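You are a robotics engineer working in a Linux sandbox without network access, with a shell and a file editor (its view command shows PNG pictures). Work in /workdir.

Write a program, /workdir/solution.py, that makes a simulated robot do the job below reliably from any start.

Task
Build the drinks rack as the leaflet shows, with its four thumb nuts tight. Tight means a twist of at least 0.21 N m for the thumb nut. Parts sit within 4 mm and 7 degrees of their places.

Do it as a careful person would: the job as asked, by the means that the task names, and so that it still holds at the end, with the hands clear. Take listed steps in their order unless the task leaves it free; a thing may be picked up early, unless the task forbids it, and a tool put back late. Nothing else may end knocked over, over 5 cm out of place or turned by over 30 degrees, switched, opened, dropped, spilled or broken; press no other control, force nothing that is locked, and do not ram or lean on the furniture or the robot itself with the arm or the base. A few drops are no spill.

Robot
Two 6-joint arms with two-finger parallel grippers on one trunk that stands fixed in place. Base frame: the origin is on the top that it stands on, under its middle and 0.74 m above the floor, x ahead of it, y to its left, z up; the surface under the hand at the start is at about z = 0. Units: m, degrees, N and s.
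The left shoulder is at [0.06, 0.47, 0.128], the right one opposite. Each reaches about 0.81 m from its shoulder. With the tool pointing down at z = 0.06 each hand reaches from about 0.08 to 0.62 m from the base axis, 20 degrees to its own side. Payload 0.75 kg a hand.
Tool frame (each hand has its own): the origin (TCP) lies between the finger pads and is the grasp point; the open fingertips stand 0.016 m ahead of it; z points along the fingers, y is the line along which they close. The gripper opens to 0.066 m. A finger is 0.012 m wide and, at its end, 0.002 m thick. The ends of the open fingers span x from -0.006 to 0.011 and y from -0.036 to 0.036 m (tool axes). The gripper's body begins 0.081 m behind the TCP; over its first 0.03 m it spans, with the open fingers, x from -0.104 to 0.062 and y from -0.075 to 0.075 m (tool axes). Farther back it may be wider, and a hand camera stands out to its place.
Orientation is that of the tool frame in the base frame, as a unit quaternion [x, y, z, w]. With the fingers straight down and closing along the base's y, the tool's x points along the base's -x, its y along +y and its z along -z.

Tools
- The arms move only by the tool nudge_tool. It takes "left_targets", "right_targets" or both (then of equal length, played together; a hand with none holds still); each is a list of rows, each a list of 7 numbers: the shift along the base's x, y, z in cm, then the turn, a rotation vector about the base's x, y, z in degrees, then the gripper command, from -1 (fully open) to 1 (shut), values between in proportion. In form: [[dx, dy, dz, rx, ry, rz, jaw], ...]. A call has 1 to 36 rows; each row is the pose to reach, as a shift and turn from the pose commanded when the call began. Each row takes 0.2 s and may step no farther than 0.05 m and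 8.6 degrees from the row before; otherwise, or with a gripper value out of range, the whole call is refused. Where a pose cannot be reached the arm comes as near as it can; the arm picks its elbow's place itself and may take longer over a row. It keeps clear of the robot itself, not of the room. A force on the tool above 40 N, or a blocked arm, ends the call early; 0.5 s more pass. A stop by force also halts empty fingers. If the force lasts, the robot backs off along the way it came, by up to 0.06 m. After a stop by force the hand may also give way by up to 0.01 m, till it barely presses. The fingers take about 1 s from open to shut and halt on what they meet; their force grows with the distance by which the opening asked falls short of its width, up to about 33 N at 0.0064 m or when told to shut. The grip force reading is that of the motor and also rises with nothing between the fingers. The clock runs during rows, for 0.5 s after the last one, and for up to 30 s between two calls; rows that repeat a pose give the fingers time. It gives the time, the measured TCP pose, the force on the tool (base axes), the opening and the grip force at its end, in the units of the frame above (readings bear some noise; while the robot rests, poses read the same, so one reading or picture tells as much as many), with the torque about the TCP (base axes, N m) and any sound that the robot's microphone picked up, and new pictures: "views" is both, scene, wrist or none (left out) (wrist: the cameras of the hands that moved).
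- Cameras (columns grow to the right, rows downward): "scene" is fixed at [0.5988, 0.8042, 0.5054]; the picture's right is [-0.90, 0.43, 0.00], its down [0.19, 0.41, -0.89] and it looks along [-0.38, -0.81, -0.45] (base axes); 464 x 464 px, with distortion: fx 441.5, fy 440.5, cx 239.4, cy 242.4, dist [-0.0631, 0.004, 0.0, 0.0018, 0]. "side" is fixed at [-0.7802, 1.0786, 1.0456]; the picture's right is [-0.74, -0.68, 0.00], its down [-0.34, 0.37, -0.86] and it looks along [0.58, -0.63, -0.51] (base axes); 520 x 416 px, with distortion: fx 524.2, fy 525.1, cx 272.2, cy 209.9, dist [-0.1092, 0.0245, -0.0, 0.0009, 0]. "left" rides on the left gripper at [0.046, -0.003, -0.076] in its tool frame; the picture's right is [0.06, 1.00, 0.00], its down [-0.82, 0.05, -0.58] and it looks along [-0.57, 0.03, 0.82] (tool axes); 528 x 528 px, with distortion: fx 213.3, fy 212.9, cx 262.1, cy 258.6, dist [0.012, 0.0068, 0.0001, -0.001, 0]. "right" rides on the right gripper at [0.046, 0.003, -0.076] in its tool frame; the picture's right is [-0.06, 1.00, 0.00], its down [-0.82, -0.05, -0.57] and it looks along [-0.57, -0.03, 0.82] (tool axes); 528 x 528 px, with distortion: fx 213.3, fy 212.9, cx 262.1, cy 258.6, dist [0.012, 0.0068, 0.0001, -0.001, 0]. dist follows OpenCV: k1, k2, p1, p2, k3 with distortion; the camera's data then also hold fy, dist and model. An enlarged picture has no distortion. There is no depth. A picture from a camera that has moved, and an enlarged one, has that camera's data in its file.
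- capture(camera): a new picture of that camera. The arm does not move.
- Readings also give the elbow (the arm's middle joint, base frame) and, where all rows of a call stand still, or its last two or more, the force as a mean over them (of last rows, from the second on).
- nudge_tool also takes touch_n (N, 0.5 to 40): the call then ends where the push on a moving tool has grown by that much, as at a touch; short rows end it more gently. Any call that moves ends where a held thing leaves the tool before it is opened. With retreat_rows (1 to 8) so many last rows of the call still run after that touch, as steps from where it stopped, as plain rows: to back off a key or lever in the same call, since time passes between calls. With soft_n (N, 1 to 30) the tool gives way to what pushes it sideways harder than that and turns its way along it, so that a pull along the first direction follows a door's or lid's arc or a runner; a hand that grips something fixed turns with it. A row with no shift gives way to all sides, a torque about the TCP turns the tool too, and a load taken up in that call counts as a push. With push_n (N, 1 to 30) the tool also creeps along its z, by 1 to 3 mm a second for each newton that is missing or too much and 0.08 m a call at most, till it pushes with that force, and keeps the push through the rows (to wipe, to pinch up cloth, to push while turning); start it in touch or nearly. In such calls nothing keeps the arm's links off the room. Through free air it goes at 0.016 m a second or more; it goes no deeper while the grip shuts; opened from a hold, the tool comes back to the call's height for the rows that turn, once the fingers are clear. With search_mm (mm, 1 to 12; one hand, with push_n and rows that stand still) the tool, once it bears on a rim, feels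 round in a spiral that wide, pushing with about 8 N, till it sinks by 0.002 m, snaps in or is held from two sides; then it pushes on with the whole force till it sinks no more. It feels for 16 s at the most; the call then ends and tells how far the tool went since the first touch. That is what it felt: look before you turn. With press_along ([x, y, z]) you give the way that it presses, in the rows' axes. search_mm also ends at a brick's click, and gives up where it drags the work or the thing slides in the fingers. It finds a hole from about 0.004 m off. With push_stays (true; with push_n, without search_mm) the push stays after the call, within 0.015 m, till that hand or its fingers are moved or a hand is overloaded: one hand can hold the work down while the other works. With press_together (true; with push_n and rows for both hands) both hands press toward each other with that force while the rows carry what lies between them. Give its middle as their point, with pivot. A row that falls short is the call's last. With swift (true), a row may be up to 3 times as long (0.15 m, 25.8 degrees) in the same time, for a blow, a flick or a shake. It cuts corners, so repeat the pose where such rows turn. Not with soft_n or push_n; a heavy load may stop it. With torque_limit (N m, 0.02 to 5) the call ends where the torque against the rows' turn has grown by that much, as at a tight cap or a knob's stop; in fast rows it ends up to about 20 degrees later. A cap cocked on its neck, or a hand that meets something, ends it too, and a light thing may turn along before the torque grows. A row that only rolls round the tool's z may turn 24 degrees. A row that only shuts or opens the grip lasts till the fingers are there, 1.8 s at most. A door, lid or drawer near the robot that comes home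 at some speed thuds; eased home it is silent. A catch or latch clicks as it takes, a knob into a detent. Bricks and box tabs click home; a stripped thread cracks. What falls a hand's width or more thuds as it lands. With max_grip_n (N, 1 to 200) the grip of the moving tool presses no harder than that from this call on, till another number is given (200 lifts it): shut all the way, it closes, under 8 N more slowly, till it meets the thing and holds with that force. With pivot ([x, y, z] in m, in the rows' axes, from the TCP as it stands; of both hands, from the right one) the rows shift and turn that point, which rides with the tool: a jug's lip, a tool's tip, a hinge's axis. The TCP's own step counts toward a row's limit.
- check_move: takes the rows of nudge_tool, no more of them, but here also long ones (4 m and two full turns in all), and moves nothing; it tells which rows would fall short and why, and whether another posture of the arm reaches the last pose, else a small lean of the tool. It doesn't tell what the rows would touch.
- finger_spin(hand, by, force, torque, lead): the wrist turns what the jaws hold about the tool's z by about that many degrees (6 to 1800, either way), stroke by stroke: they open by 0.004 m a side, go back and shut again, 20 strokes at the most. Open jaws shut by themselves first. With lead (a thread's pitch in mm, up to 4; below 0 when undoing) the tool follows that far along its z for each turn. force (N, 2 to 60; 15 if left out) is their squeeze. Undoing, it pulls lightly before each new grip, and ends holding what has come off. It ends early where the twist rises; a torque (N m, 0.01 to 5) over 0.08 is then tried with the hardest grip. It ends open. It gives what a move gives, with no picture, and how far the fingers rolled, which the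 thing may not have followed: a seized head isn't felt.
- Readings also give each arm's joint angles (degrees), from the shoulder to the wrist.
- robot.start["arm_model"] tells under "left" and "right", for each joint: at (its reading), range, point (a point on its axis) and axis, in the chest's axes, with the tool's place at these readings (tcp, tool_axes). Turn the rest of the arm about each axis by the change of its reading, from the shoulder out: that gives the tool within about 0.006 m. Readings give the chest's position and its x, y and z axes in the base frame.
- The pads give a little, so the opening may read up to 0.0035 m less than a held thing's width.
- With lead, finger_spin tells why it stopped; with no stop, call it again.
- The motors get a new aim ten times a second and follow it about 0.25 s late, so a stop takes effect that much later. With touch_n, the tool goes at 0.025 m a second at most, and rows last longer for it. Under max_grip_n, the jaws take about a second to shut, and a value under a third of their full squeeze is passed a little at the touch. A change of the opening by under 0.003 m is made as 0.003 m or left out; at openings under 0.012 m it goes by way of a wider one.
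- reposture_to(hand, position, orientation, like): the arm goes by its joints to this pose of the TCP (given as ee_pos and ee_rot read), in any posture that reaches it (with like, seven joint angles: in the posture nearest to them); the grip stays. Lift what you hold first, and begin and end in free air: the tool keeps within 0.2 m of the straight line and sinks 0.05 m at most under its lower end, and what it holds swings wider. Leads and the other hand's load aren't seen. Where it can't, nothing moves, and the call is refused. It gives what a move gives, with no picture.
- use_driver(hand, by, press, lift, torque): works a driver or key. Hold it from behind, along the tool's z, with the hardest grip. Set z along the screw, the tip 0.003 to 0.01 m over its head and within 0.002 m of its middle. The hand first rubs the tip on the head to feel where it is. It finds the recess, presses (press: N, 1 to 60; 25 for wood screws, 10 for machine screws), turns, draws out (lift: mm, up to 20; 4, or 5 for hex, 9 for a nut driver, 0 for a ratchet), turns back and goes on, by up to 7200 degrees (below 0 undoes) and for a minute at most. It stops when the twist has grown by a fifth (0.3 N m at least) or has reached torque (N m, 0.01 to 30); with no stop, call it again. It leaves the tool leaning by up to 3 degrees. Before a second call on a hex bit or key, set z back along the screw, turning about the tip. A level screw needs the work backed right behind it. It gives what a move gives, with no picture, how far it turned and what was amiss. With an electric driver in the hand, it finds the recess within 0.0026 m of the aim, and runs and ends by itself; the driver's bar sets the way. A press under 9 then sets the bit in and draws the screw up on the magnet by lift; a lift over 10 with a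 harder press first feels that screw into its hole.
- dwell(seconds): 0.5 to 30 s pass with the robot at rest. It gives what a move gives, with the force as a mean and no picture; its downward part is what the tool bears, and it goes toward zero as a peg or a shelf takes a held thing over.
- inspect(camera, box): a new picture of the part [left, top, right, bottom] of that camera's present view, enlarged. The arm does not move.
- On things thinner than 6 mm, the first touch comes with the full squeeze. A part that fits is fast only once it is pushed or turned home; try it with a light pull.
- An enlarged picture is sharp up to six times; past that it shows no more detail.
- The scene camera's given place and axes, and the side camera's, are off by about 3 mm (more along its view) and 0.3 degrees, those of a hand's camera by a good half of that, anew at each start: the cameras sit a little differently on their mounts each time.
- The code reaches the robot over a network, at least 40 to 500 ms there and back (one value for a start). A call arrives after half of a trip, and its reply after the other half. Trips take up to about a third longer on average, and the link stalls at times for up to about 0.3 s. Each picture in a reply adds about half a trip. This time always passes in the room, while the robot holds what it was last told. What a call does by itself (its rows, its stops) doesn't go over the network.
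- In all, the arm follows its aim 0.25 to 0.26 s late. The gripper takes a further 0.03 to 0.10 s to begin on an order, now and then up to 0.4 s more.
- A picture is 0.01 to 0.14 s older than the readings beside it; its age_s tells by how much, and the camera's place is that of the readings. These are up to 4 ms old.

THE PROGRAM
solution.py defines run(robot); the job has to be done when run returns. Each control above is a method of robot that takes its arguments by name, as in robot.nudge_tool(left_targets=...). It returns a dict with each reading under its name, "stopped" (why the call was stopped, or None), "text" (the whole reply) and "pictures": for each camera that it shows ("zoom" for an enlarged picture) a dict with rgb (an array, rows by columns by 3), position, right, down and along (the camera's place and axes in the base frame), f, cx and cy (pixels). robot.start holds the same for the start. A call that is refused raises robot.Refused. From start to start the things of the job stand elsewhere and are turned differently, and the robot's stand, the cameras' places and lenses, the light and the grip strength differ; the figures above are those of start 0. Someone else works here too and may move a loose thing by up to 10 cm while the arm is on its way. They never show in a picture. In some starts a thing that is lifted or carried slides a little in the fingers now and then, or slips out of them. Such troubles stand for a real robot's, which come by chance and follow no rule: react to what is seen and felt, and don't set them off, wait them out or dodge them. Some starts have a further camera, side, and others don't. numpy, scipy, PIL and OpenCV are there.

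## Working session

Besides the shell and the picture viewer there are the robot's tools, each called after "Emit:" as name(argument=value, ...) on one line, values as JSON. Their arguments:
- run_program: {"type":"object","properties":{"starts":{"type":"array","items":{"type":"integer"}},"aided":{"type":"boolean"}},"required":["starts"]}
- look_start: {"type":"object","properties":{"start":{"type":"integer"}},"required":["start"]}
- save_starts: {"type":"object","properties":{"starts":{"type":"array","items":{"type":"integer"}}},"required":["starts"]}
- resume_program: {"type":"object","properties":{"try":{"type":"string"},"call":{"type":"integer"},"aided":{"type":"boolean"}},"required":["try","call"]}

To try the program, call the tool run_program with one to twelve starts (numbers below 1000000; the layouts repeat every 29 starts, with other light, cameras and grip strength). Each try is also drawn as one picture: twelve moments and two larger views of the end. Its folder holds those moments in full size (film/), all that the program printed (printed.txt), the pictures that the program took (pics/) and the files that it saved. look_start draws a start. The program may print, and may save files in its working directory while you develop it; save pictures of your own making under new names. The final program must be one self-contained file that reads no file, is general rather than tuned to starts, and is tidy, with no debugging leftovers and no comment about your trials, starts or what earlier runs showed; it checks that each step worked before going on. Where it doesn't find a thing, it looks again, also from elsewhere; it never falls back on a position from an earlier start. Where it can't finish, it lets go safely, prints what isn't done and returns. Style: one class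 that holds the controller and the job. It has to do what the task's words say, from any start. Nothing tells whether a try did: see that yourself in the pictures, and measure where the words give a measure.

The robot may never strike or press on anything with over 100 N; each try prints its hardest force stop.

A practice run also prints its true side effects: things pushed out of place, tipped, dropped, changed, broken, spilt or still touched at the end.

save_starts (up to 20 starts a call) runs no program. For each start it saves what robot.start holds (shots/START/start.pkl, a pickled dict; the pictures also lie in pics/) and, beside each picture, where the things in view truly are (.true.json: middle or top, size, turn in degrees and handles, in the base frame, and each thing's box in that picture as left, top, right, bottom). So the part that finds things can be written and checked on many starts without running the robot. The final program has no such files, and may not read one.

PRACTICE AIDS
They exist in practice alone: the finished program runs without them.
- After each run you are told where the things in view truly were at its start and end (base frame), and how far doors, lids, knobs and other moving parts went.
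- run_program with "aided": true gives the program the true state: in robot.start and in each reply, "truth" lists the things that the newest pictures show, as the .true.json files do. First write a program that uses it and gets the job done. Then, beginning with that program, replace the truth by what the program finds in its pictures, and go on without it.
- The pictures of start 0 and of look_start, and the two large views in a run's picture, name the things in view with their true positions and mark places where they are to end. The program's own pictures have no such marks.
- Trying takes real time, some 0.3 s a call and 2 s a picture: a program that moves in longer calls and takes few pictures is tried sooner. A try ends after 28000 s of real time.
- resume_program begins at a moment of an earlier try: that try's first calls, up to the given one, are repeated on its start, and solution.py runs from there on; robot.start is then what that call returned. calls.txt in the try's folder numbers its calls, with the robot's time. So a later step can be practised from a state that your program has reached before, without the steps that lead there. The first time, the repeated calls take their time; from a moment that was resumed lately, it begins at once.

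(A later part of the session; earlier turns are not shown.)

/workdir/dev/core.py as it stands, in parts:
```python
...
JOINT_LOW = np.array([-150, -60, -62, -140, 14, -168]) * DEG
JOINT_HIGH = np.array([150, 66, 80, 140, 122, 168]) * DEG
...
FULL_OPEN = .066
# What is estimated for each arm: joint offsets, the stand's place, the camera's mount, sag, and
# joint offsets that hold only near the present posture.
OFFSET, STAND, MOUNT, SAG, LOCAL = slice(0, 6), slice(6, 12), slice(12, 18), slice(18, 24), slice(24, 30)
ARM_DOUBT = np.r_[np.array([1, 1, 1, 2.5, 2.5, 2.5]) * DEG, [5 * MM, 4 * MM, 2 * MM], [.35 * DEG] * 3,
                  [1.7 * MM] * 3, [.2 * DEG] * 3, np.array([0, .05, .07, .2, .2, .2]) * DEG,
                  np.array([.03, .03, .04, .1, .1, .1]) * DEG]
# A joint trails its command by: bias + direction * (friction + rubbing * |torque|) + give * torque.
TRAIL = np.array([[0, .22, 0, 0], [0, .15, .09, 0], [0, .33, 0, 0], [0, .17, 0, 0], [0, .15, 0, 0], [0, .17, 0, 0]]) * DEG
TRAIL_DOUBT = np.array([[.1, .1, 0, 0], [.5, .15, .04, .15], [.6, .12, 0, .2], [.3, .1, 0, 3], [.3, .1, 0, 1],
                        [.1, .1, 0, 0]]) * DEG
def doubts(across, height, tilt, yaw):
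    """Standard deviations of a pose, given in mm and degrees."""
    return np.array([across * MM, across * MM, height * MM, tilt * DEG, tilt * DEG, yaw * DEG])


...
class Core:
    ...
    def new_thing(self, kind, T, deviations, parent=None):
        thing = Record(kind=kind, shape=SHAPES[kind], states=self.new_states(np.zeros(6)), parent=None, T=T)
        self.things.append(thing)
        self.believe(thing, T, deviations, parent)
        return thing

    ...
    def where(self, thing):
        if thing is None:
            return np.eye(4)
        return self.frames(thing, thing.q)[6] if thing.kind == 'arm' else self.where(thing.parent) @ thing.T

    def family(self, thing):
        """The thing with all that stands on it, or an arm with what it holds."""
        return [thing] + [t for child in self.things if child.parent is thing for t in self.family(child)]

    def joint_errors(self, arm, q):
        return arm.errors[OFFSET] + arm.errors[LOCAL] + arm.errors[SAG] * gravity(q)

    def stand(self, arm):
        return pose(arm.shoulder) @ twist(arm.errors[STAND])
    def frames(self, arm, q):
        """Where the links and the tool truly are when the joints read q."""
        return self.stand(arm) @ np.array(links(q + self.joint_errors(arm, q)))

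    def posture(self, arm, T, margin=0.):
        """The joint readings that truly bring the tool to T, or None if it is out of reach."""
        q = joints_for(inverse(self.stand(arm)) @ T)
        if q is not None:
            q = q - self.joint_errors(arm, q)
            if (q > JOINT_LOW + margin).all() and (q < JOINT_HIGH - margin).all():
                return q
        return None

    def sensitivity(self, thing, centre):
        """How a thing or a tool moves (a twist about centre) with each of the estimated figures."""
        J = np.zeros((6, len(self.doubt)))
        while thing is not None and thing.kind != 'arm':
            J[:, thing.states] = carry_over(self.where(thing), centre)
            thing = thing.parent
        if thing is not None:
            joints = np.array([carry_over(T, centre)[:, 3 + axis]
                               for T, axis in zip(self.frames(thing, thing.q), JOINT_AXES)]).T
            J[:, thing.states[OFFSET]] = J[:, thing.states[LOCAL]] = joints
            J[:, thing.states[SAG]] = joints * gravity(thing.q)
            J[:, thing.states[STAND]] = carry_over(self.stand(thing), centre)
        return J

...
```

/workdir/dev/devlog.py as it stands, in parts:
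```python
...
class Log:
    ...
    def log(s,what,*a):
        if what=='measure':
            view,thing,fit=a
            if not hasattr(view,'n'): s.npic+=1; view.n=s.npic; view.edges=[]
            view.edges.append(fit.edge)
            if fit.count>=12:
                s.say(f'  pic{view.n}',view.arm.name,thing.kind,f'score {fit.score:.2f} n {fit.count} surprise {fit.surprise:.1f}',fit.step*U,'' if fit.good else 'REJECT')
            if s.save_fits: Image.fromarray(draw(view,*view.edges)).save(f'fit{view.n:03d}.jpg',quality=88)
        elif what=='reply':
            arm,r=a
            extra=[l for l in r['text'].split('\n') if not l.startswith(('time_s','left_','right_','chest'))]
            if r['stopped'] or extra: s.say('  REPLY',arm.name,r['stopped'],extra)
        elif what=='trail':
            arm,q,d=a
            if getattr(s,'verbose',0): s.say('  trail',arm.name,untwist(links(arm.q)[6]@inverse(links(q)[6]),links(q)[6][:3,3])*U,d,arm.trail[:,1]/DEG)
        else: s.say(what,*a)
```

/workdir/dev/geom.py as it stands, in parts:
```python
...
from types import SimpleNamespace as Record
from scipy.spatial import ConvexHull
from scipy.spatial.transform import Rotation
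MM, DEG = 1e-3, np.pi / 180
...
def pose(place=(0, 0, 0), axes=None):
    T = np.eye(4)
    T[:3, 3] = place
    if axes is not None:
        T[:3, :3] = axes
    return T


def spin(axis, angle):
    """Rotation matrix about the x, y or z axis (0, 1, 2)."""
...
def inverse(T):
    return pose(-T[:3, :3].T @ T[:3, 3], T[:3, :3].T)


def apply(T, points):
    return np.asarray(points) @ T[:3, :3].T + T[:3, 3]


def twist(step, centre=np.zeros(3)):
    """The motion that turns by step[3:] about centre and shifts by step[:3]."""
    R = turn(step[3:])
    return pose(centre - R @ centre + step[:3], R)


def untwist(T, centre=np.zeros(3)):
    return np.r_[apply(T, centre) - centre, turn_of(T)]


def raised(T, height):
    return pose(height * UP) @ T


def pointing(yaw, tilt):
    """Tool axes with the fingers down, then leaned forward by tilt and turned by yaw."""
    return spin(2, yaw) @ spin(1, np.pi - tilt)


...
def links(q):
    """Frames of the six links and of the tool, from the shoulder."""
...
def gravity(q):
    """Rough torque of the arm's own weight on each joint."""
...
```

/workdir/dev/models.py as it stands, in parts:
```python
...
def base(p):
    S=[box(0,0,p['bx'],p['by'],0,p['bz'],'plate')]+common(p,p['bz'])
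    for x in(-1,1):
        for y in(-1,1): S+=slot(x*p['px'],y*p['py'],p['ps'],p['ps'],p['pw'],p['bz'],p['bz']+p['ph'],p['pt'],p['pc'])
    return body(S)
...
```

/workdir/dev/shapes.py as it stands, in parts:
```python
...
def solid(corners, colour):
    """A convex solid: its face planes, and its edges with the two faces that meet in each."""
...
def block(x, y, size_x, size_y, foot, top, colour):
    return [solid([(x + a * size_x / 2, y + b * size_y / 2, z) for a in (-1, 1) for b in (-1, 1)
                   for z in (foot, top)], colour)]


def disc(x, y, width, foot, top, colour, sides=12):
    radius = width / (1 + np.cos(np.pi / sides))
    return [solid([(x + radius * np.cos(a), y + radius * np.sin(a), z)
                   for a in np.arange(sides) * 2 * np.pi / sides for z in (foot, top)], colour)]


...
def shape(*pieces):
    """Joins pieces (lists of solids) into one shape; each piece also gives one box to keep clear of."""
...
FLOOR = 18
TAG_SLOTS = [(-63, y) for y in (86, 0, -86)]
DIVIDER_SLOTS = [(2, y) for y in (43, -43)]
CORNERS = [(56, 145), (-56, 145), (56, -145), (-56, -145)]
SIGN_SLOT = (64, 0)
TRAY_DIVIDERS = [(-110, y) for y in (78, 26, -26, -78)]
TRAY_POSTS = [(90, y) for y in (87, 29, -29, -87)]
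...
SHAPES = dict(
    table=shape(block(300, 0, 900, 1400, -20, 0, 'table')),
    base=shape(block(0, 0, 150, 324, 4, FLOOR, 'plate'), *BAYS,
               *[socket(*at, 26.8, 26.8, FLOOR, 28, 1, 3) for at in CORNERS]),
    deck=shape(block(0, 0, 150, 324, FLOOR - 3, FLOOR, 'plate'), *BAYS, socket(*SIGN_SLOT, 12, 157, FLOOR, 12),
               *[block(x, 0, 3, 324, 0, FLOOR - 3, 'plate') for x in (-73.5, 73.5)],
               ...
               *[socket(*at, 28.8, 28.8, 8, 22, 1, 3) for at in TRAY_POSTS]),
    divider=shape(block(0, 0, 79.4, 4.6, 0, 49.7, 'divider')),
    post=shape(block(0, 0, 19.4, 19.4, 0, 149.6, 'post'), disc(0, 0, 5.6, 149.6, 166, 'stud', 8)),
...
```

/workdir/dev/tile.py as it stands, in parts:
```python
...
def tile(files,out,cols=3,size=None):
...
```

View /workdir/tmp/t.png

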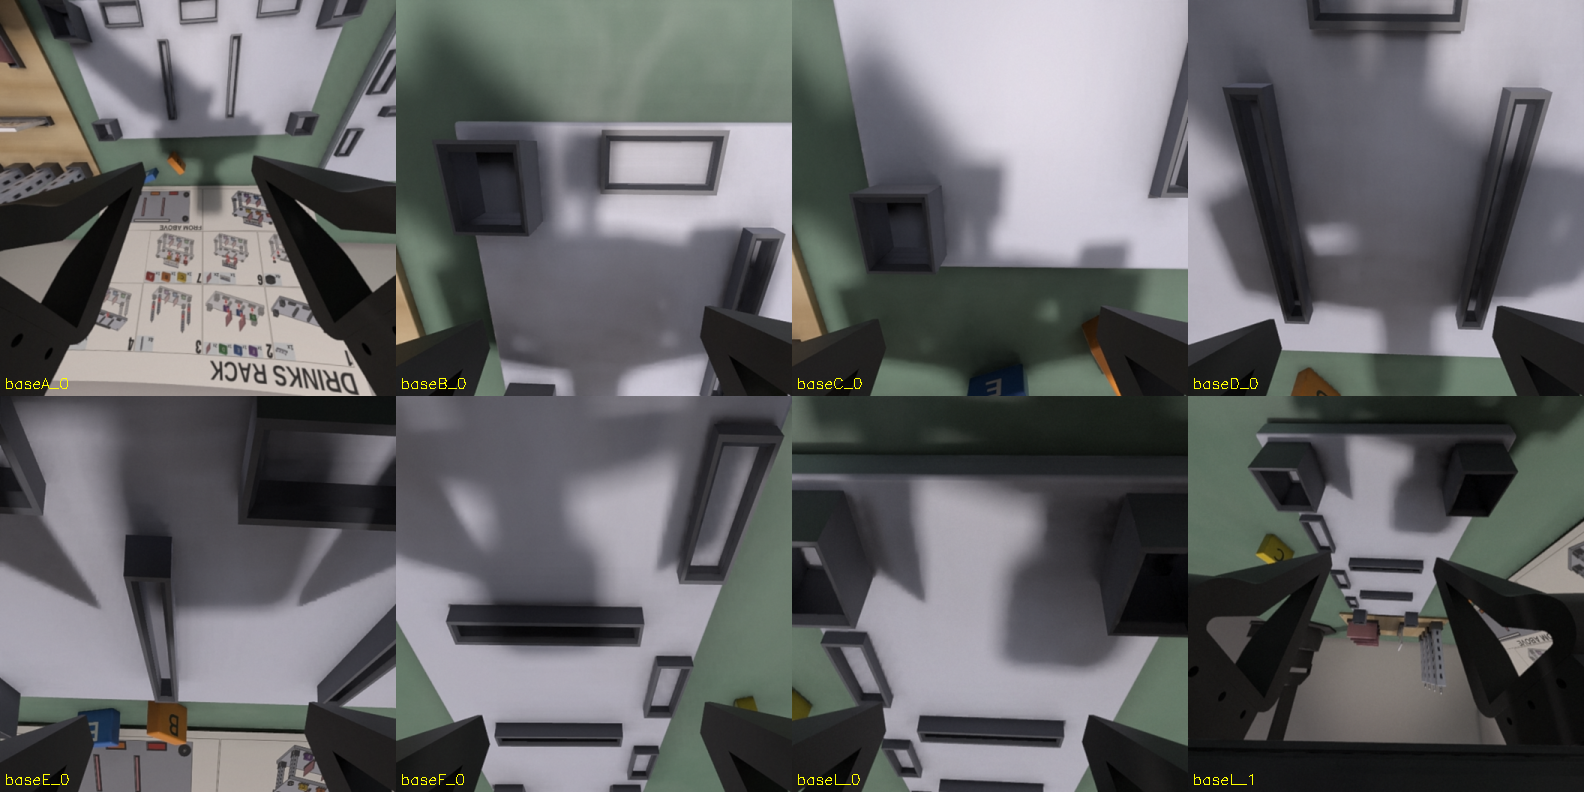

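View /workdir/runs/006_start0/leaf.png

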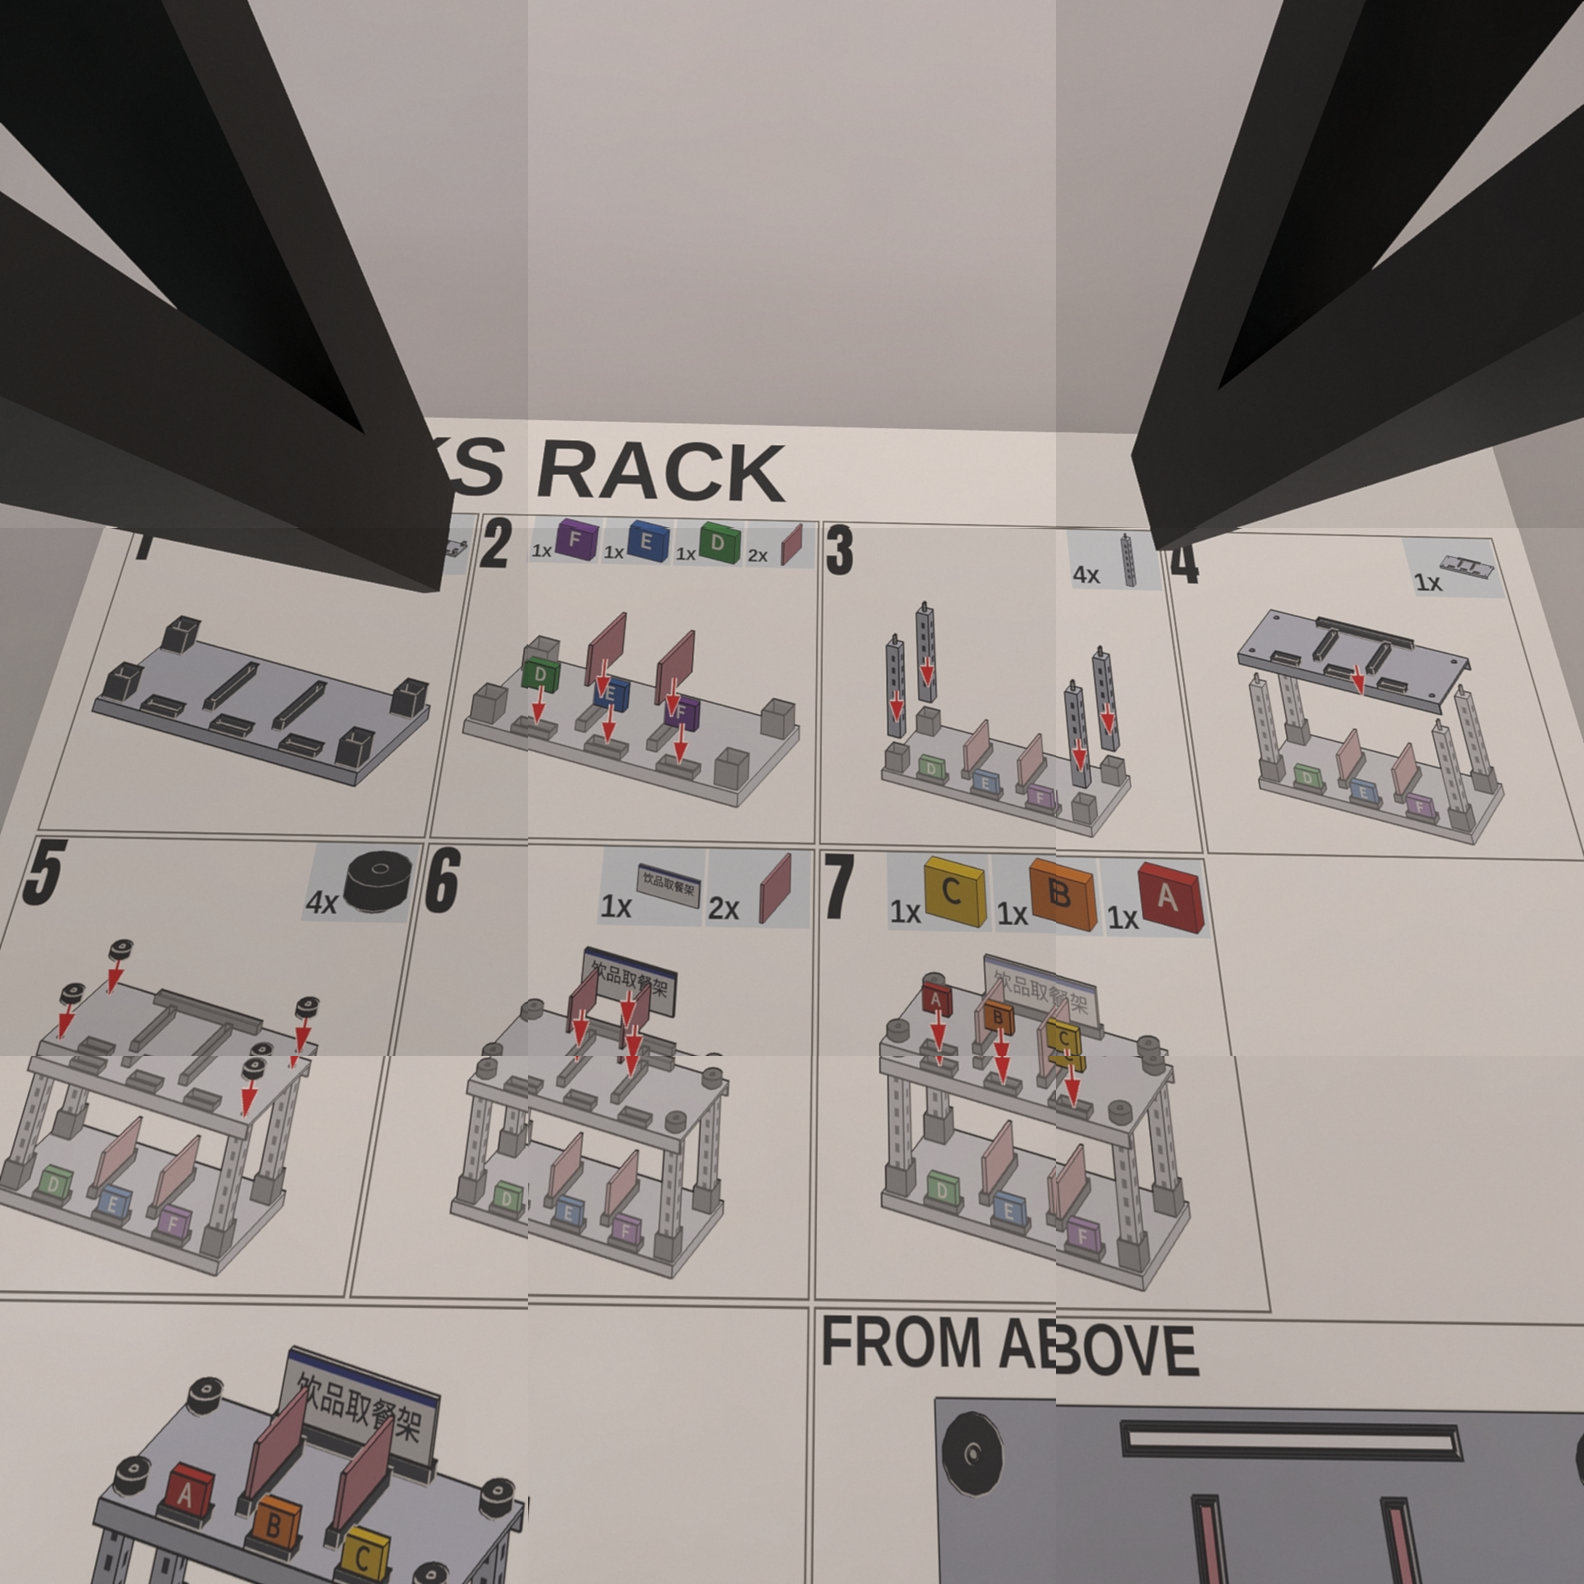

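```bash
cd /workdir/dev; python3 - <<'EOF'
s=open('core.py').read()
s=s.replace("""# What is estimated for each arm: joint offsets, the stand's place, the camera's mount, sag, and
# joint offsets that hold only near the present posture.
OFFSET, STAND, MOUNT, SAG, LOCAL = slice(0, 6), slice(6, 12), slice(12, 18), slice(18, 24), slice(24, 30)""",
"""# What is estimated for each arm: joint offsets, the stand's place, the camera's mount, and
# joint offsets that hold only near the present posture.
OFFSET, STAND, MOUNT, LOCAL = slice(0, 6), slice(6, 12), slice(12, 18), slice(18, 24)""")
s=s.replace("""[1.7 * MM] * 3, [.2 * DEG] * 3, np.array([0, .05, .07, .2, .2, .2]) * DEG,
                  np.array([.03, .03, .04, .1, .1, .1]) * DEG]""","""[2 * MM] * 3, [.2 * DEG] * 3, np.array([.04, .04, .05, .12, .12, .12]) * DEG]""")
s=s.replace("""    def joint_errors(self, arm, q):
        return arm.errors[OFFSET] + arm.errors[LOCAL] + arm.errors[SAG] * gravity(q)

""","")
s=s.replace("q + self.joint_errors(arm, q)","q + arm.errors[OFFSET] + arm.errors[LOCAL]").replace("q - self.joint_errors(arm, q)","q - arm.errors[OFFSET] - arm.errors[LOCAL]")
s=s.replace("            J[:, thing.states[SAG]] = joints * gravity(thing.q)\n","")
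s=s.replace("[0, .15, .09, 0], [0, .33, 0, 0], [0, .17, 0, 0], [0, .15, 0, 0], [0, .17, 0, 0]]","[0, .15, .08, 0], [0, .35, 0, 0], [0, .13, 0, 0], [0, .1, 0, 0], [0, .28, 0, 0]]").replace("[0, .22, 0, 0]","[0, .26, 0, 0]")
s=s.replace("[.5, .15, .04, .15], [.6, .12, 0, .2], [.3, .1, 0, 3], [.3, .1, 0, 1]","[.6, .12, .03, .15], [.5, .1, 0, .1], [.3, .06, 0, 1], [.3, .06, 0, .6]")
open('core.py','w').write(s)
s=open('devlog.py').read()
s=s.replace("'left_','right_','chest'","'left_','right_','chest','left joints','right joints'")
open('devlog.py','w').write(s)
s=open('shapes.py').read()
s=s.replace("""    divider=shape(""","""    leaflet=shape([solid([(x + z * np.tan(30 * DEG), y, z) for x in (0, 4) for y in (-214, 214) for z in (0, 266)], 'card')]),
    slope=None,
    divider=shape(""").replace("    slope=None,\n","")
s=s.replace("""    leaflet=shape([solid([(x + z * np.tan(30 * DEG), y, z) for x in (0, 4) for y in (-214, 214) for z in (0, 266)], 'card')]),
""","""    leaflet=shape(block(2, 0, 4, 428, 0, 306, 'card')),
    pedestal=shape(disc(0, 0, 215, 0, 24, 'unknown', 8), disc(0, 0, 150, 24, 165, 'unknown', 8),
                   block(-130, 0, 150, 170, 0, 80, 'unknown')),
    mast=shape(disc(0, 0, 90, -10, 80, 'unknown', 8), disc(0, 0, 45, 80, 800, 'unknown', 8)),
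""")
open('shapes.py','w').write(s)
EOF
cat > plan.py <<'EOF'
from core import *

# ---------------------------------------------------------------- room taken up by an arm

def finger_points():
    """Points on one shut finger (on the side of +y), in the tool's frame."""
    points = []
    for z in np.linspace(16, -80, 13):
        low, high, inner, outer = (np.interp(-z, (-16, 40, 61, 82), row) for row in
                                   ((-2, -16, -21, -22), (10, 21, 28, 22), (0, 5, 5, 5), (2.5, 24, 28, 29)))
        points += [(x, y, z) for x in np.linspace(low, high, 2 if z > -8 else 4) for y in (inner, outer)]
    return np.array(points) * MM


FINGER_POINTS = finger_points()
# Balls (x, y, z, radius) round the gripper's body, in the tool's frame, and round the arm's links.
BODY_BALLS = np.array([(x, y, -95, 18) for x in (-12, 12) for y in range(-63, 64, 18)]
                      + [(x, y, z, 21) for x, z in ((-96, -110), (-74, -118), (-50, -122)) for y in (-10, 10)]
                      + [(48, 0, -85, 17), (32, 0, -92, 15), (0, 0, -130, 38), (0, 0, -160, 42), (0, 0, -195, 52)]) * MM
FOREARM_BALLS = np.array([(x, 0, 0, 48 if x > 170 or x < 40 else 32) for x in range(0, 300, 35)]) * MM
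UPPER_BALLS = np.array([(0, 0, z, 42) for z in range(60, 301, 40)]) * MM

TAG_COLOURS = ('green', 'blue', 'purple', 'red', 'orange', 'yellow')
PAD = np.array([4, 0, 8]) * MM
# Ways to grip: the part's axis along which the fingers close, its width there, the point that
# goes between the pads (mm), and how much less the grip is liked.
GRIPS = dict(
    divider=[(1, 5, (0, 0, 38), 0), (1, 5, (22, 0, 38), .5), (1, 5, (-22, 0, 38), .5)],
    post=[(axis, 20, (0, 0, z), cost) for axis in (0, 1) for z, cost in ((135, .2), (110, 0), (85, .2))],
    sign=[(0, 5, (0, 0, 47), 0)],
    deck=[(1, 12, (2, y, FLOOR + 9), 0) for y in (43, -43)],
    **{colour: [(0, 12, (0, 0, 21), 0), (1, 36, (0, 0, 21), 1.)] for colour in TAG_COLOURS})
TURNS = dict(post=4, sign=1, deck=1, nut=1)


def grips_for(kind):
    """Tool poses in the part's frame."""
    if kind == 'nut':
        return [Record(T=pose((0, 0, 19 * MM), pointing(yaw * DEG, 0)), width=29 * MM, cost=0.)
                for yaw in range(0, 360, 20)]
    grips = []
    for axis, width, point, cost in GRIPS[kind]:
        for yaw in (0, 180):
            for tilt in range(-80, 81, 10):
                axes = pointing((yaw + 90 * (1 - axis)) * DEG, tilt * DEG)
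                grips.append(Record(T=pose(np.array(point) * MM - axes @ PAD, axes), width=width * MM,
                                    cost=cost + (tilt / 40) ** 2 * (1 if tilt > 0 else 1.5)))
    return grips


def hull_points(form):
    """Points along the edges of a shape's boxes."""
    points = []
    for low, high in form.boxes:
        ticks = [np.linspace(a, b, int((b - a) / .02) + 2) for a, b in zip(low, high)]
        grid = np.stack(np.meshgrid(*ticks), -1).reshape(-1, 3)
        points.append(grid[((grid == low) | (grid == high)).sum(1) >= 2])
    return np.concatenate(points)


class Failed(Exception):
    pass


class Planner(Core):
    def furnish(self):
        for arm in self.arms:
            self.new_thing('pedestal', pose(arm.shoulder * [1, 1, 0]), np.zeros(6))
        self.new_thing('mast', pose(axes=spin(1, -15.5 * DEG)), np.zeros(6))
        self.random = np.random.default_rng(0)

    def other(self, arm):
        return self.right if arm is self.left else self.left

    def held(self, arm):
        return next((thing for thing in self.things if thing.parent is arm), None)

    def balls(self, arm, q, opening, load=None):
        """Balls round the hand with its load, the forearm and the upper arm."""
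        frames = self.frames(arm, q)
        finger = FINGER_POINTS + (0, opening / 2, 0)
        points = np.r_[finger, finger * [1, -1, 1], np.zeros((0, 3)) if load is None else load]
        hand = np.r_[np.c_[points, np.full(len(points), MM)], BODY_BALLS]
        return [np.c_[apply(frames[link], balls[:, :3]), balls[:, 3]]
                for link, balls in ((6, hand), (2, FOREARM_BALLS), (1, UPPER_BALLS))]

    def load(self, arm):
        thing = self.held(arm)
        return None if thing is None else apply(thing.T, hull_points(thing.shape))

    def obstacles(self, arm, ignore=(), both=True):
        """What this arm has to keep clear of: the boxes of all things and, with both, the other arm."""
        skipped = list(ignore) + self.family(arm) + ([] if both else self.family(self.other(arm)))
        shapes = [(SHAPES['table'], np.eye(4))] + [(thing.shape, self.where(thing)) for thing in self.things
                                                   if not any(thing is t for t in skipped)]
        other = self.other(arm)
        return Record(centres=np.concatenate([apply(T, form.boxes.mean(1)) for form, T in shapes]),
                      axes=np.concatenate([np.tile(T[:3, :3], (len(form.boxes), 1, 1)) for form, T in shapes]),
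                      halves=np.concatenate([(form.boxes[:, 1] - form.boxes[:, 0]) / 2 for form, _ in shapes]),
                      balls=np.concatenate(self.balls(other, other.q, other.width))[::1] if both else None)

    @staticmethod
    def gap(balls, room):
        """The least distance from the balls to the boxes, if it is under 5 cm."""
        middle = (balls[:, :3].min(0) + balls[:, :3].max(0)) / 2
        radius = (np.linalg.norm(balls[:, :3] - middle, axis=1) + balls[:, 3]).max()
        outside = np.abs(np.einsum('bi,bij->bj', middle - room.centres, room.axes)) - room.halves
        near = np.linalg.norm(np.maximum(outside, 0), axis=1) < radius + .05
        if not near.any():
            return .05
        outside = np.abs((balls[:, :3] - room.centres[near, None]) @ room.axes[near]) - room.halves[near, None]
        return min(.05, (np.sqrt((np.maximum(outside, 0) ** 2).sum(2).min(0)) - balls[:, 3]).min())

    def clearance(self, arm, q, room, opening, load=None):
        hand, forearm, upper = self.balls(arm, q, opening, load)
        gap = min(self.gap(hand, room), self.gap(forearm, room))
        pairs = [(hand, upper)]
        if room.balls is not None:
            pairs.append((np.r_[hand[::3], hand[-len(BODY_BALLS):], forearm, upper], room.balls[::2]))
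        for a, b in pairs:
            gap = min(gap, (cdist(a[:, :3], b[:, :3]) - a[:, 3:] - b[:, 3]).min() - .02)
        return gap

    # ------------------------------------------------------------ paths

    def line(self, arm, start, end, step=.01, margin=0.):
        """Postures that take the tool straight from start to end, or None."""
        motion = untwist(end @ inverse(start), start[:3, 3])
        count = int(max(np.linalg.norm(motion[:3]) / step, np.linalg.norm(motion[3:]) / (6 * DEG))) + 1
        path = [self.posture(arm, twist(motion * (k + 1) / count, start[:3, 3]) @ start, margin) for k in range(count)]
        if any(q is None for q in path) or np.abs(np.diff(path, axis=0)).max(initial=0) > 1:
            return None
        return path

    @staticmethod
    def between(a, b, step):
        """Postures on the straight way in joint space, about step metres apart."""
        count = int(np.linalg.norm((b - a) * [.5, .5, .45, .25, .25, .18]) / step) + 1
        return [a + (b - a) * (k + 1) / count for k in range(count)]

    def route(self, arm, goal):
        """Corners of a clear way through joint space to the posture goal, or None."""
        room, load, opening = self.obstacles(arm), self.load(arm), max(arm.opening, arm.width)
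        ends = [(q, self.clearance(arm, q, room, opening, load)) for q in (arm.q, goal)]

        def free(q):
            wanted = min([.022] + [gap - MM + .02 * np.abs(q - end).max() for end, gap in ends])
            return self.clearance(arm, q, room, opening, load) > wanted

        def joined(a, b):
            way = self.between(a, b, .015)
            return all(free(way[k]) for k in np.argsort([-(k & -k) for k in range(1, len(way) + 1)]))

        if joined(arm.q, goal):
            return [goal]
        trees = [[[arm.q]], [[goal]]]
        lifted = [self.posture(arm, raised(self.frames(arm, q)[6], height))
                  for height in (.05, .11, .18) for q in (arm.q, goal)]
        for k in range(250):
            side = k % 2
            if k < len(lifted):
                q = lifted[k]
            else:
                q = arm.q + (goal - arm.q) * self.random.uniform(-.1, 1.1, 6)
                q += (self.random.normal(size=6) * [.15, .2, .2, .15, .15, .15] - [0, .2, .1, 0, 0, 0]) * (1 + k / 100)
                q = np.clip(q, JOINT_LOW, JOINT_HIGH)
            if q is None or not free(q):
                continue
            ways = [next((way for way in sorted(tree, key=lambda way: np.abs(way[-1] - q).sum())[:3]
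                          if joined(way[-1], q)), None) for tree in trees]
            if ways[0] is not None and ways[1] is not None:
                return ways[0][1:] + [q] + ways[1][::-1]
            for tree, way in zip(trees, ways):
                if way is not None:
                    tree.append(way + [q])
        return None

    # ------------------------------------------------------------ choosing grips

    def strain(self, arm, T):
        """How awkward it is to work with the tool at T; infinite if the arm can't."""
        postures = [self.posture(arm, pose, 3 * DEG) for pose in (T, raised(T, .045))]
        if any(q is None for q in postures) or np.abs(postures[0] - postures[1]).max() > 1:
            return np.inf
        q = postures[0] / DEG
        return ((q[3] / 70) ** 2 + (q[5] / 200) ** 2 + (max(0, 40 - q[4]) / 20) ** 2 + (max(0, -35 - q[2]) / 20) ** 2
                + (max(0, q[2] - 60) / 20) ** 2)

    def fits(self, arm, T, grip, room):
        """The widest of the usual openings with which the hand is clear at T and on its way out, or None."""
        postures = [self.posture(arm, P) for P in (T, raised(T, .04), T @ pose((0, 0, -.03)))]
        if all(q is not None for q in postures):
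            for spare in (.018, .010):
                opening = min(grip.width + spare, FULL_OPEN)
                if all(self.clearance(arm, q, room, opening) > 0 for q in postures):
                    return opening
        return None

    def options(self, thing, places):
        """The arms and grips that reach a thing at any of the places, the easiest first."""
        found = [Record(arm=arm, grip=grip, place=T, cost=grip.cost + self.strain(arm, T @ grip.T))
                 for arm in self.arms for grip in self.grips[thing.kind] for T in places]
        return sorted((option for option in found if np.isfinite(option.cost)), key=lambda option: option.cost)

    def plan(self, thing, goals):
        """An arm, a grip and the pose to take the thing to: one of the goals, or else a halt on the way."""
        rooms = {arm.name: self.obstacles(arm, [thing], both=False) for arm in self.arms}

        def clear(option, place):
            return self.fits(option.arm, place @ option.grip.T, option.grip, rooms[option.arm.name]) is not None

        here = self.where(thing)
        takes, puts = self.options(thing, [here]), self.options(thing, goals)
        pairs = sorted(((take, put) for take in takes for put in puts if take.arm is put.arm and take.grip is put.grip),
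                       key=lambda pair: pair[0].cost + pair[1].cost)
        direct = next((Record(arm=put.arm, grip=put.grip, place=put.place, cost=take.cost + put.cost, halt=False)
                       for take, put in pairs if clear(take, here) and clear(put, put.place)), None)
        if direct is not None and direct.cost < 7:
            return direct
        takes = list(islice((take for take in takes if clear(take, here)), 12))
        puts = list(islice((put for put in puts if clear(put, put.place)), 12))
        best = direct
        for halt in islice(self.halts(thing), 150):
            legs = []
            for choices in (takes, puts):
                ranked = sorted(((option.cost + self.strain(option.arm, halt @ option.grip.T), option)
                                 for option in choices), key=lambda entry: entry[0])
                legs.append([entry for entry in ranked if np.isfinite(entry[0])])
            if all(legs) and (best is None or 4 + legs[0][0][0] + legs[1][0][0] < best.cost - .2):
                legs = [next((entry for entry in leg if clear(entry[1], halt)), None) for leg in legs]
                if all(legs) and (best is None or 4 + legs[0][0] + legs[1][0] < best.cost):
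                    take = legs[0][1]
                    best = Record(arm=take.arm, grip=take.grip, place=halt, cost=4 + legs[0][0] + legs[1][0], halt=True)
        return best

    def halts(self, thing):
        """Free poses on the table where a thing can be stood up, those between the arms first."""
        if thing.kind in ('divider', 'sign'):
            return
        room, points = self.obstacles(self.left, [thing], both=False), hull_points(thing.shape)
        for field in ('centres', 'axes', 'halves'):
            setattr(room, field, getattr(room, field)[1:])
        spots = [(x, y, 0) for x in np.arange(.08, .5, .03) for y in np.arange(-.42, .43, .03)]
        for spot in sorted(spots, key=lambda spot: np.hypot(spot[0] - .17, 2 * spot[1])):
            for yaw in range(0, 360, 360 if thing.kind == 'nut' else 30):
                T = pose(spot, spin(2, yaw * DEG))
                if self.gap(np.c_[apply(T, points), np.zeros(len(points))], room) > .022:
                    yield T
EOF
sed -i 's/^from scipy.spatial import ConvexHull/from itertools import islice\nfrom scipy.spatial import ConvexHull\nfrom scipy.spatial.distance import cdist/' geom.py
cat > fake.py <<'EOF'
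"""Offline stand-in: a layout from the saved truth, with an ideal robot."""
import pickle,json,glob
from plan import *
class R: pass
def truth(start):
    T={}
    for f in glob.glob(f'/workdir/shots/{start}/pics/*.true.json'):
        d=json.load(open(f)); d=d if isinstance(d,list) else d.get('things',d.get('truth'))
        for t in d: T[(t['name'],tuple(np.round(t['centre'],2)))]=t
    return list(T.values())
def populate(s,tr,sd=4):
    sg=[t for t in tr if 'sign' in t['name']][0]['centre']
    s.base=s.new_thing('base',pose([sg[0]-.045,sg[1]+.325,0]),doubts(sd,.1,.03,1))
    s.tray=s.new_thing('tray',pose([sg[0],sg[1],0]),doubts(sd,.1,.03,1))
    s.leaflet=s.new_thing('leaflet',s.base.T@pose((.185,0,0),spin(1,30*DEG)),doubts(5,.5,.5,1))
    for k,P in(('divider',TRAY_DIVIDERS),('post',TRAY_POSTS),('sign',[(0,0)])):
        for p in P: s.new_thing(k,pose(np.r_[p,8]*MM),doubts(.5,.1,.3,.5),s.tray)
    for t in tr:
        c=np.array(t['centre'])*[1,1,0]
        if 'tag' in t['name']: s.new_thing(t['name'].split()[0],pose(c,spin(2,(t['yaw']+90)*DEG)),doubts(sd,.1,.1,3))
        if 'deck' in t['name']: s.deck=s.new_thing('deck',pose(c,spin(2,(t['yaw']+90)*DEG)),doubts(sd,.1,.1,2))
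        if 'nut' in t['name']: s.new_thing('nut',pose(c),doubts(sd,.1,.1,1))
EOF
head -c 600 /workdir/shots/0/pics/000_scene.true.json; ls /workdir/shots/0/pics
cat > tp.py <<'EOF'
from fake import *
import time,sys
def desc(p,s,th):
    if p is None: return 'NONE'
    T=p.grip.T; return f"{th.kind[:4]}:{p.arm.name[0]}{np.degrees(np.arcsin(-T[2,0])):.0f}w{p.grip.width*1000:.0f}c{p.cost:.1f}"+('H' if p.halt else '')
for st in map(int,sys.argv[1:]):
    r=R(); r.start=pickle.load(open(f'/workdir/shots/{st}/start.pkl','rb')); s=Planner(r); s.furnish(); s.grips={k:grips_for(k) for k in list(GRIPS)+['nut']}
    populate(s,truth(st)); out=[]; t0=time.time()
    def do(kind,parent,at,z=FLOOR):
        th=next((t for t in s.things if t.kind==kind and not getattr(t,'done',0)),None)
        if th is None: out.append(kind+'?'); return
        n=TURNS.get(kind,2); goals=[s.where(parent)@pose(np.r_[at,z]*MM,spin(2,2*np.pi*k/n)) for k in range(n)]
        for _ in range(3):
            p=s.plan(th,goals); out.append(desc(p,s,th))
            if p is None or not p.halt: break
            th.parent=None; th.T=p.place
        th.parent=parent; th.T=pose(np.r_[at,z]*MM); th.done=1
    for c,at in zip(TAG_COLOURS[:3],TAG_SLOTS): do(c,s.base,at)
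    for at in DIVIDER_SLOTS: do('divider',s.base,at)
    for at in CORNERS: do('post',s.base,at)
    do('deck',s.base,(0,0),153)
    if hasattr(s,'deck'):
        do('sign',s.deck,SIGN_SLOT)
        for at in DIVIDER_SLOTS: do('divider',s.deck,at)
        for c,at in zip(TAG_COLOURS[3:],TAG_SLOTS): do(c,s.deck,at)
    print(st,round(time.time()-t0,1),' '.join(out))
EOF
export OMP_NUM_THREADS=1; python3 tp.py 0 1 2 3 5 10 19 24
```

```text
{"time_s": 0.0, "things": [{"name": "upper deck", "centre": [0.365, 0.23, 0.015], "size": [0.324, 0.15, 0.03], "yaw": 0.0, "tilt": 0, "foot_top_z": [0.0, 0.03], "box": [117, 290, 320, 398]}, {"name": "rack post", "centre": [0.495, -0.303, 0.091], "size": [0.02, 0.02, 0.166], "yaw": -90.0, "tilt": 0, "foot_top_z": [0.008, 0.174], "box": [81, 172, 98, 228]}, {"name": "bay divider", "centre": [0.295, -0.312, 0.033], "size": [0.005, 0.08, 0.05], "yaw": -90.0, "tilt": 0, "foot_top_z": [0.008, 0.058], "box": [151, 199, 180, 219]}, {"name": "rack post", "centre": [0.495, -0.361, 0.091], "size": [0.02000_left.json
000_left.png
000_left.true.json
000_right.json
000_right.png
000_right.true.json
000_scene.json
000_scene.png
000_scene.true.json
000_side.json
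000_side.png
000_side.true.json
0 5.3 gree:r0w12c0.1 blue:r0w12c0.2 purp:r0w12c0.2 divi:r0w5c0.1 divi:r0w5c0.1 post:r40w20c2.9 post:r20w20c0.7 post:r0w20c0.0 post:r0w20c0.0 deck:l0w12c4.6H deck:r10w12c0.5 sign:r-20w5c1.5 divi:r-20w5c1.2 divi:r0w5c0.1 red:l20w12c1.0 oran:r40w36c5.1 yell:r-10w36c2.6
1 2.0 gree:l0w12c0.4 blue:r0w12c0.0 purp:r0w12c0.2 divi:r10w5c0.7 divi:r0w5c0.1 post:r50w20c5.8 post:r30w20c1.9 post:r0w20c0.0 post:r0w20c0.0 deck:l20w12c1.2 sign:r-30w5c2.7 divi:r-40w5c3.8 divi:r10w5c0.3 NONE oran:l-10w12c1.0 yell:r0w36c2.4
2 1.8 gree:l0w12c0.0 blue:r0w12c0.0 purp:r10w12c0.3 divi:r10w5c0.6 divi:r0w5c0.1 post:r50w20c5.8 post:r30w20c1.9 post:r0w20c0.0 post:r0w20c0.0 deck:l-10w12c0.8 sign:r-30w5c2.7 divi:r-40w5c3.8 divi:r10w5c0.3 red:r30w12c1.8 oran:r10w12c0.2 NONE
3 2.3 gree:r0w12c0.0 blue:r0w12c0.0 purp:r0w12c0.1 divi:r0w5c0.1 divi:r0w5c0.1 post:r30w20c1.5 post:r20w20c0.6 post:r0w20c0.0 post:r0w20c0.0 deck:l30w12c2.1 sign:r10w5c0.4 divi:r-10w5c0.6 divi:r0w5c0.1 red:r30w12c2.1 oran:r0w12c0.3 yell:l0w12c4.0H yell:r0w12c0.0
5 1.8 gree:r30w12c1.4 blue:r0w12c0.0 purp:r10w12c0.2 divi:r10w5c0.7 divi:r0w5c0.1 post:r50w20c5.8 post:r30w20c1.9 post:r0w20c0.0 post:r0w20c0.0 deck:l20w12c1.2 sign:r-30w5c2.7 divi:r-40w5c3.8 divi:r10w5c0.3 NONE oran:r10w12c0.4 yell:r0w12c0.0
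10 1.4 gree:l0w12c0.0 blue:l0w12c0.1 purp:r0w12c0.2 divi:r10w5c0.7 divi:r0w5c0.1 post:r50w20c5.8 post:r30w20c1.9 post:r0w20c0.0 post:r0w20c0.0 deck:l-10w12c0.8 sign:r-30w5c2.7 divi:r-40w5c3.8 divi:r10w5c0.3 red:l0w12c0.1 oran:r10w12c0.2 yell:l-30w12c2.8
19 2.0 gree:l10w12c0.4 blue:r0w12c0.1 purp:r0w12c0.0 divi:r10w5c0.6 divi:r0w5c0.1 post:r50w20c5.2 post:r30w20c1.9 post:r0w20c0.0 post:r0w20c0.0 deck:l20w12c1.0 sign:r-30w5c2.7 divi:r-40w5c3.8 divi:r10w5c0.3 red:r-20w12c5.8H red:l0w12c0.1 oran:r10w12c0.2 yell:r10w12c0.5
24 1.7 gree:l0w12c0.0 blue:l20w12c0.5 purp:r0w12c0.2 divi:r0w5c0.1 divi:r0w5c0.1 post:r30w20c1.5 post:r20w20c0.6 post:r0w20c0.0 post:r0w20c0.0 deck:l30w12c2.6 sign:r10w5c0.4 divi:r-10w5c0.6 divi:r0w5c0.1 red:r40w36c5.1 oran:l20w12c0.9 yell:r0w12c0.2
```

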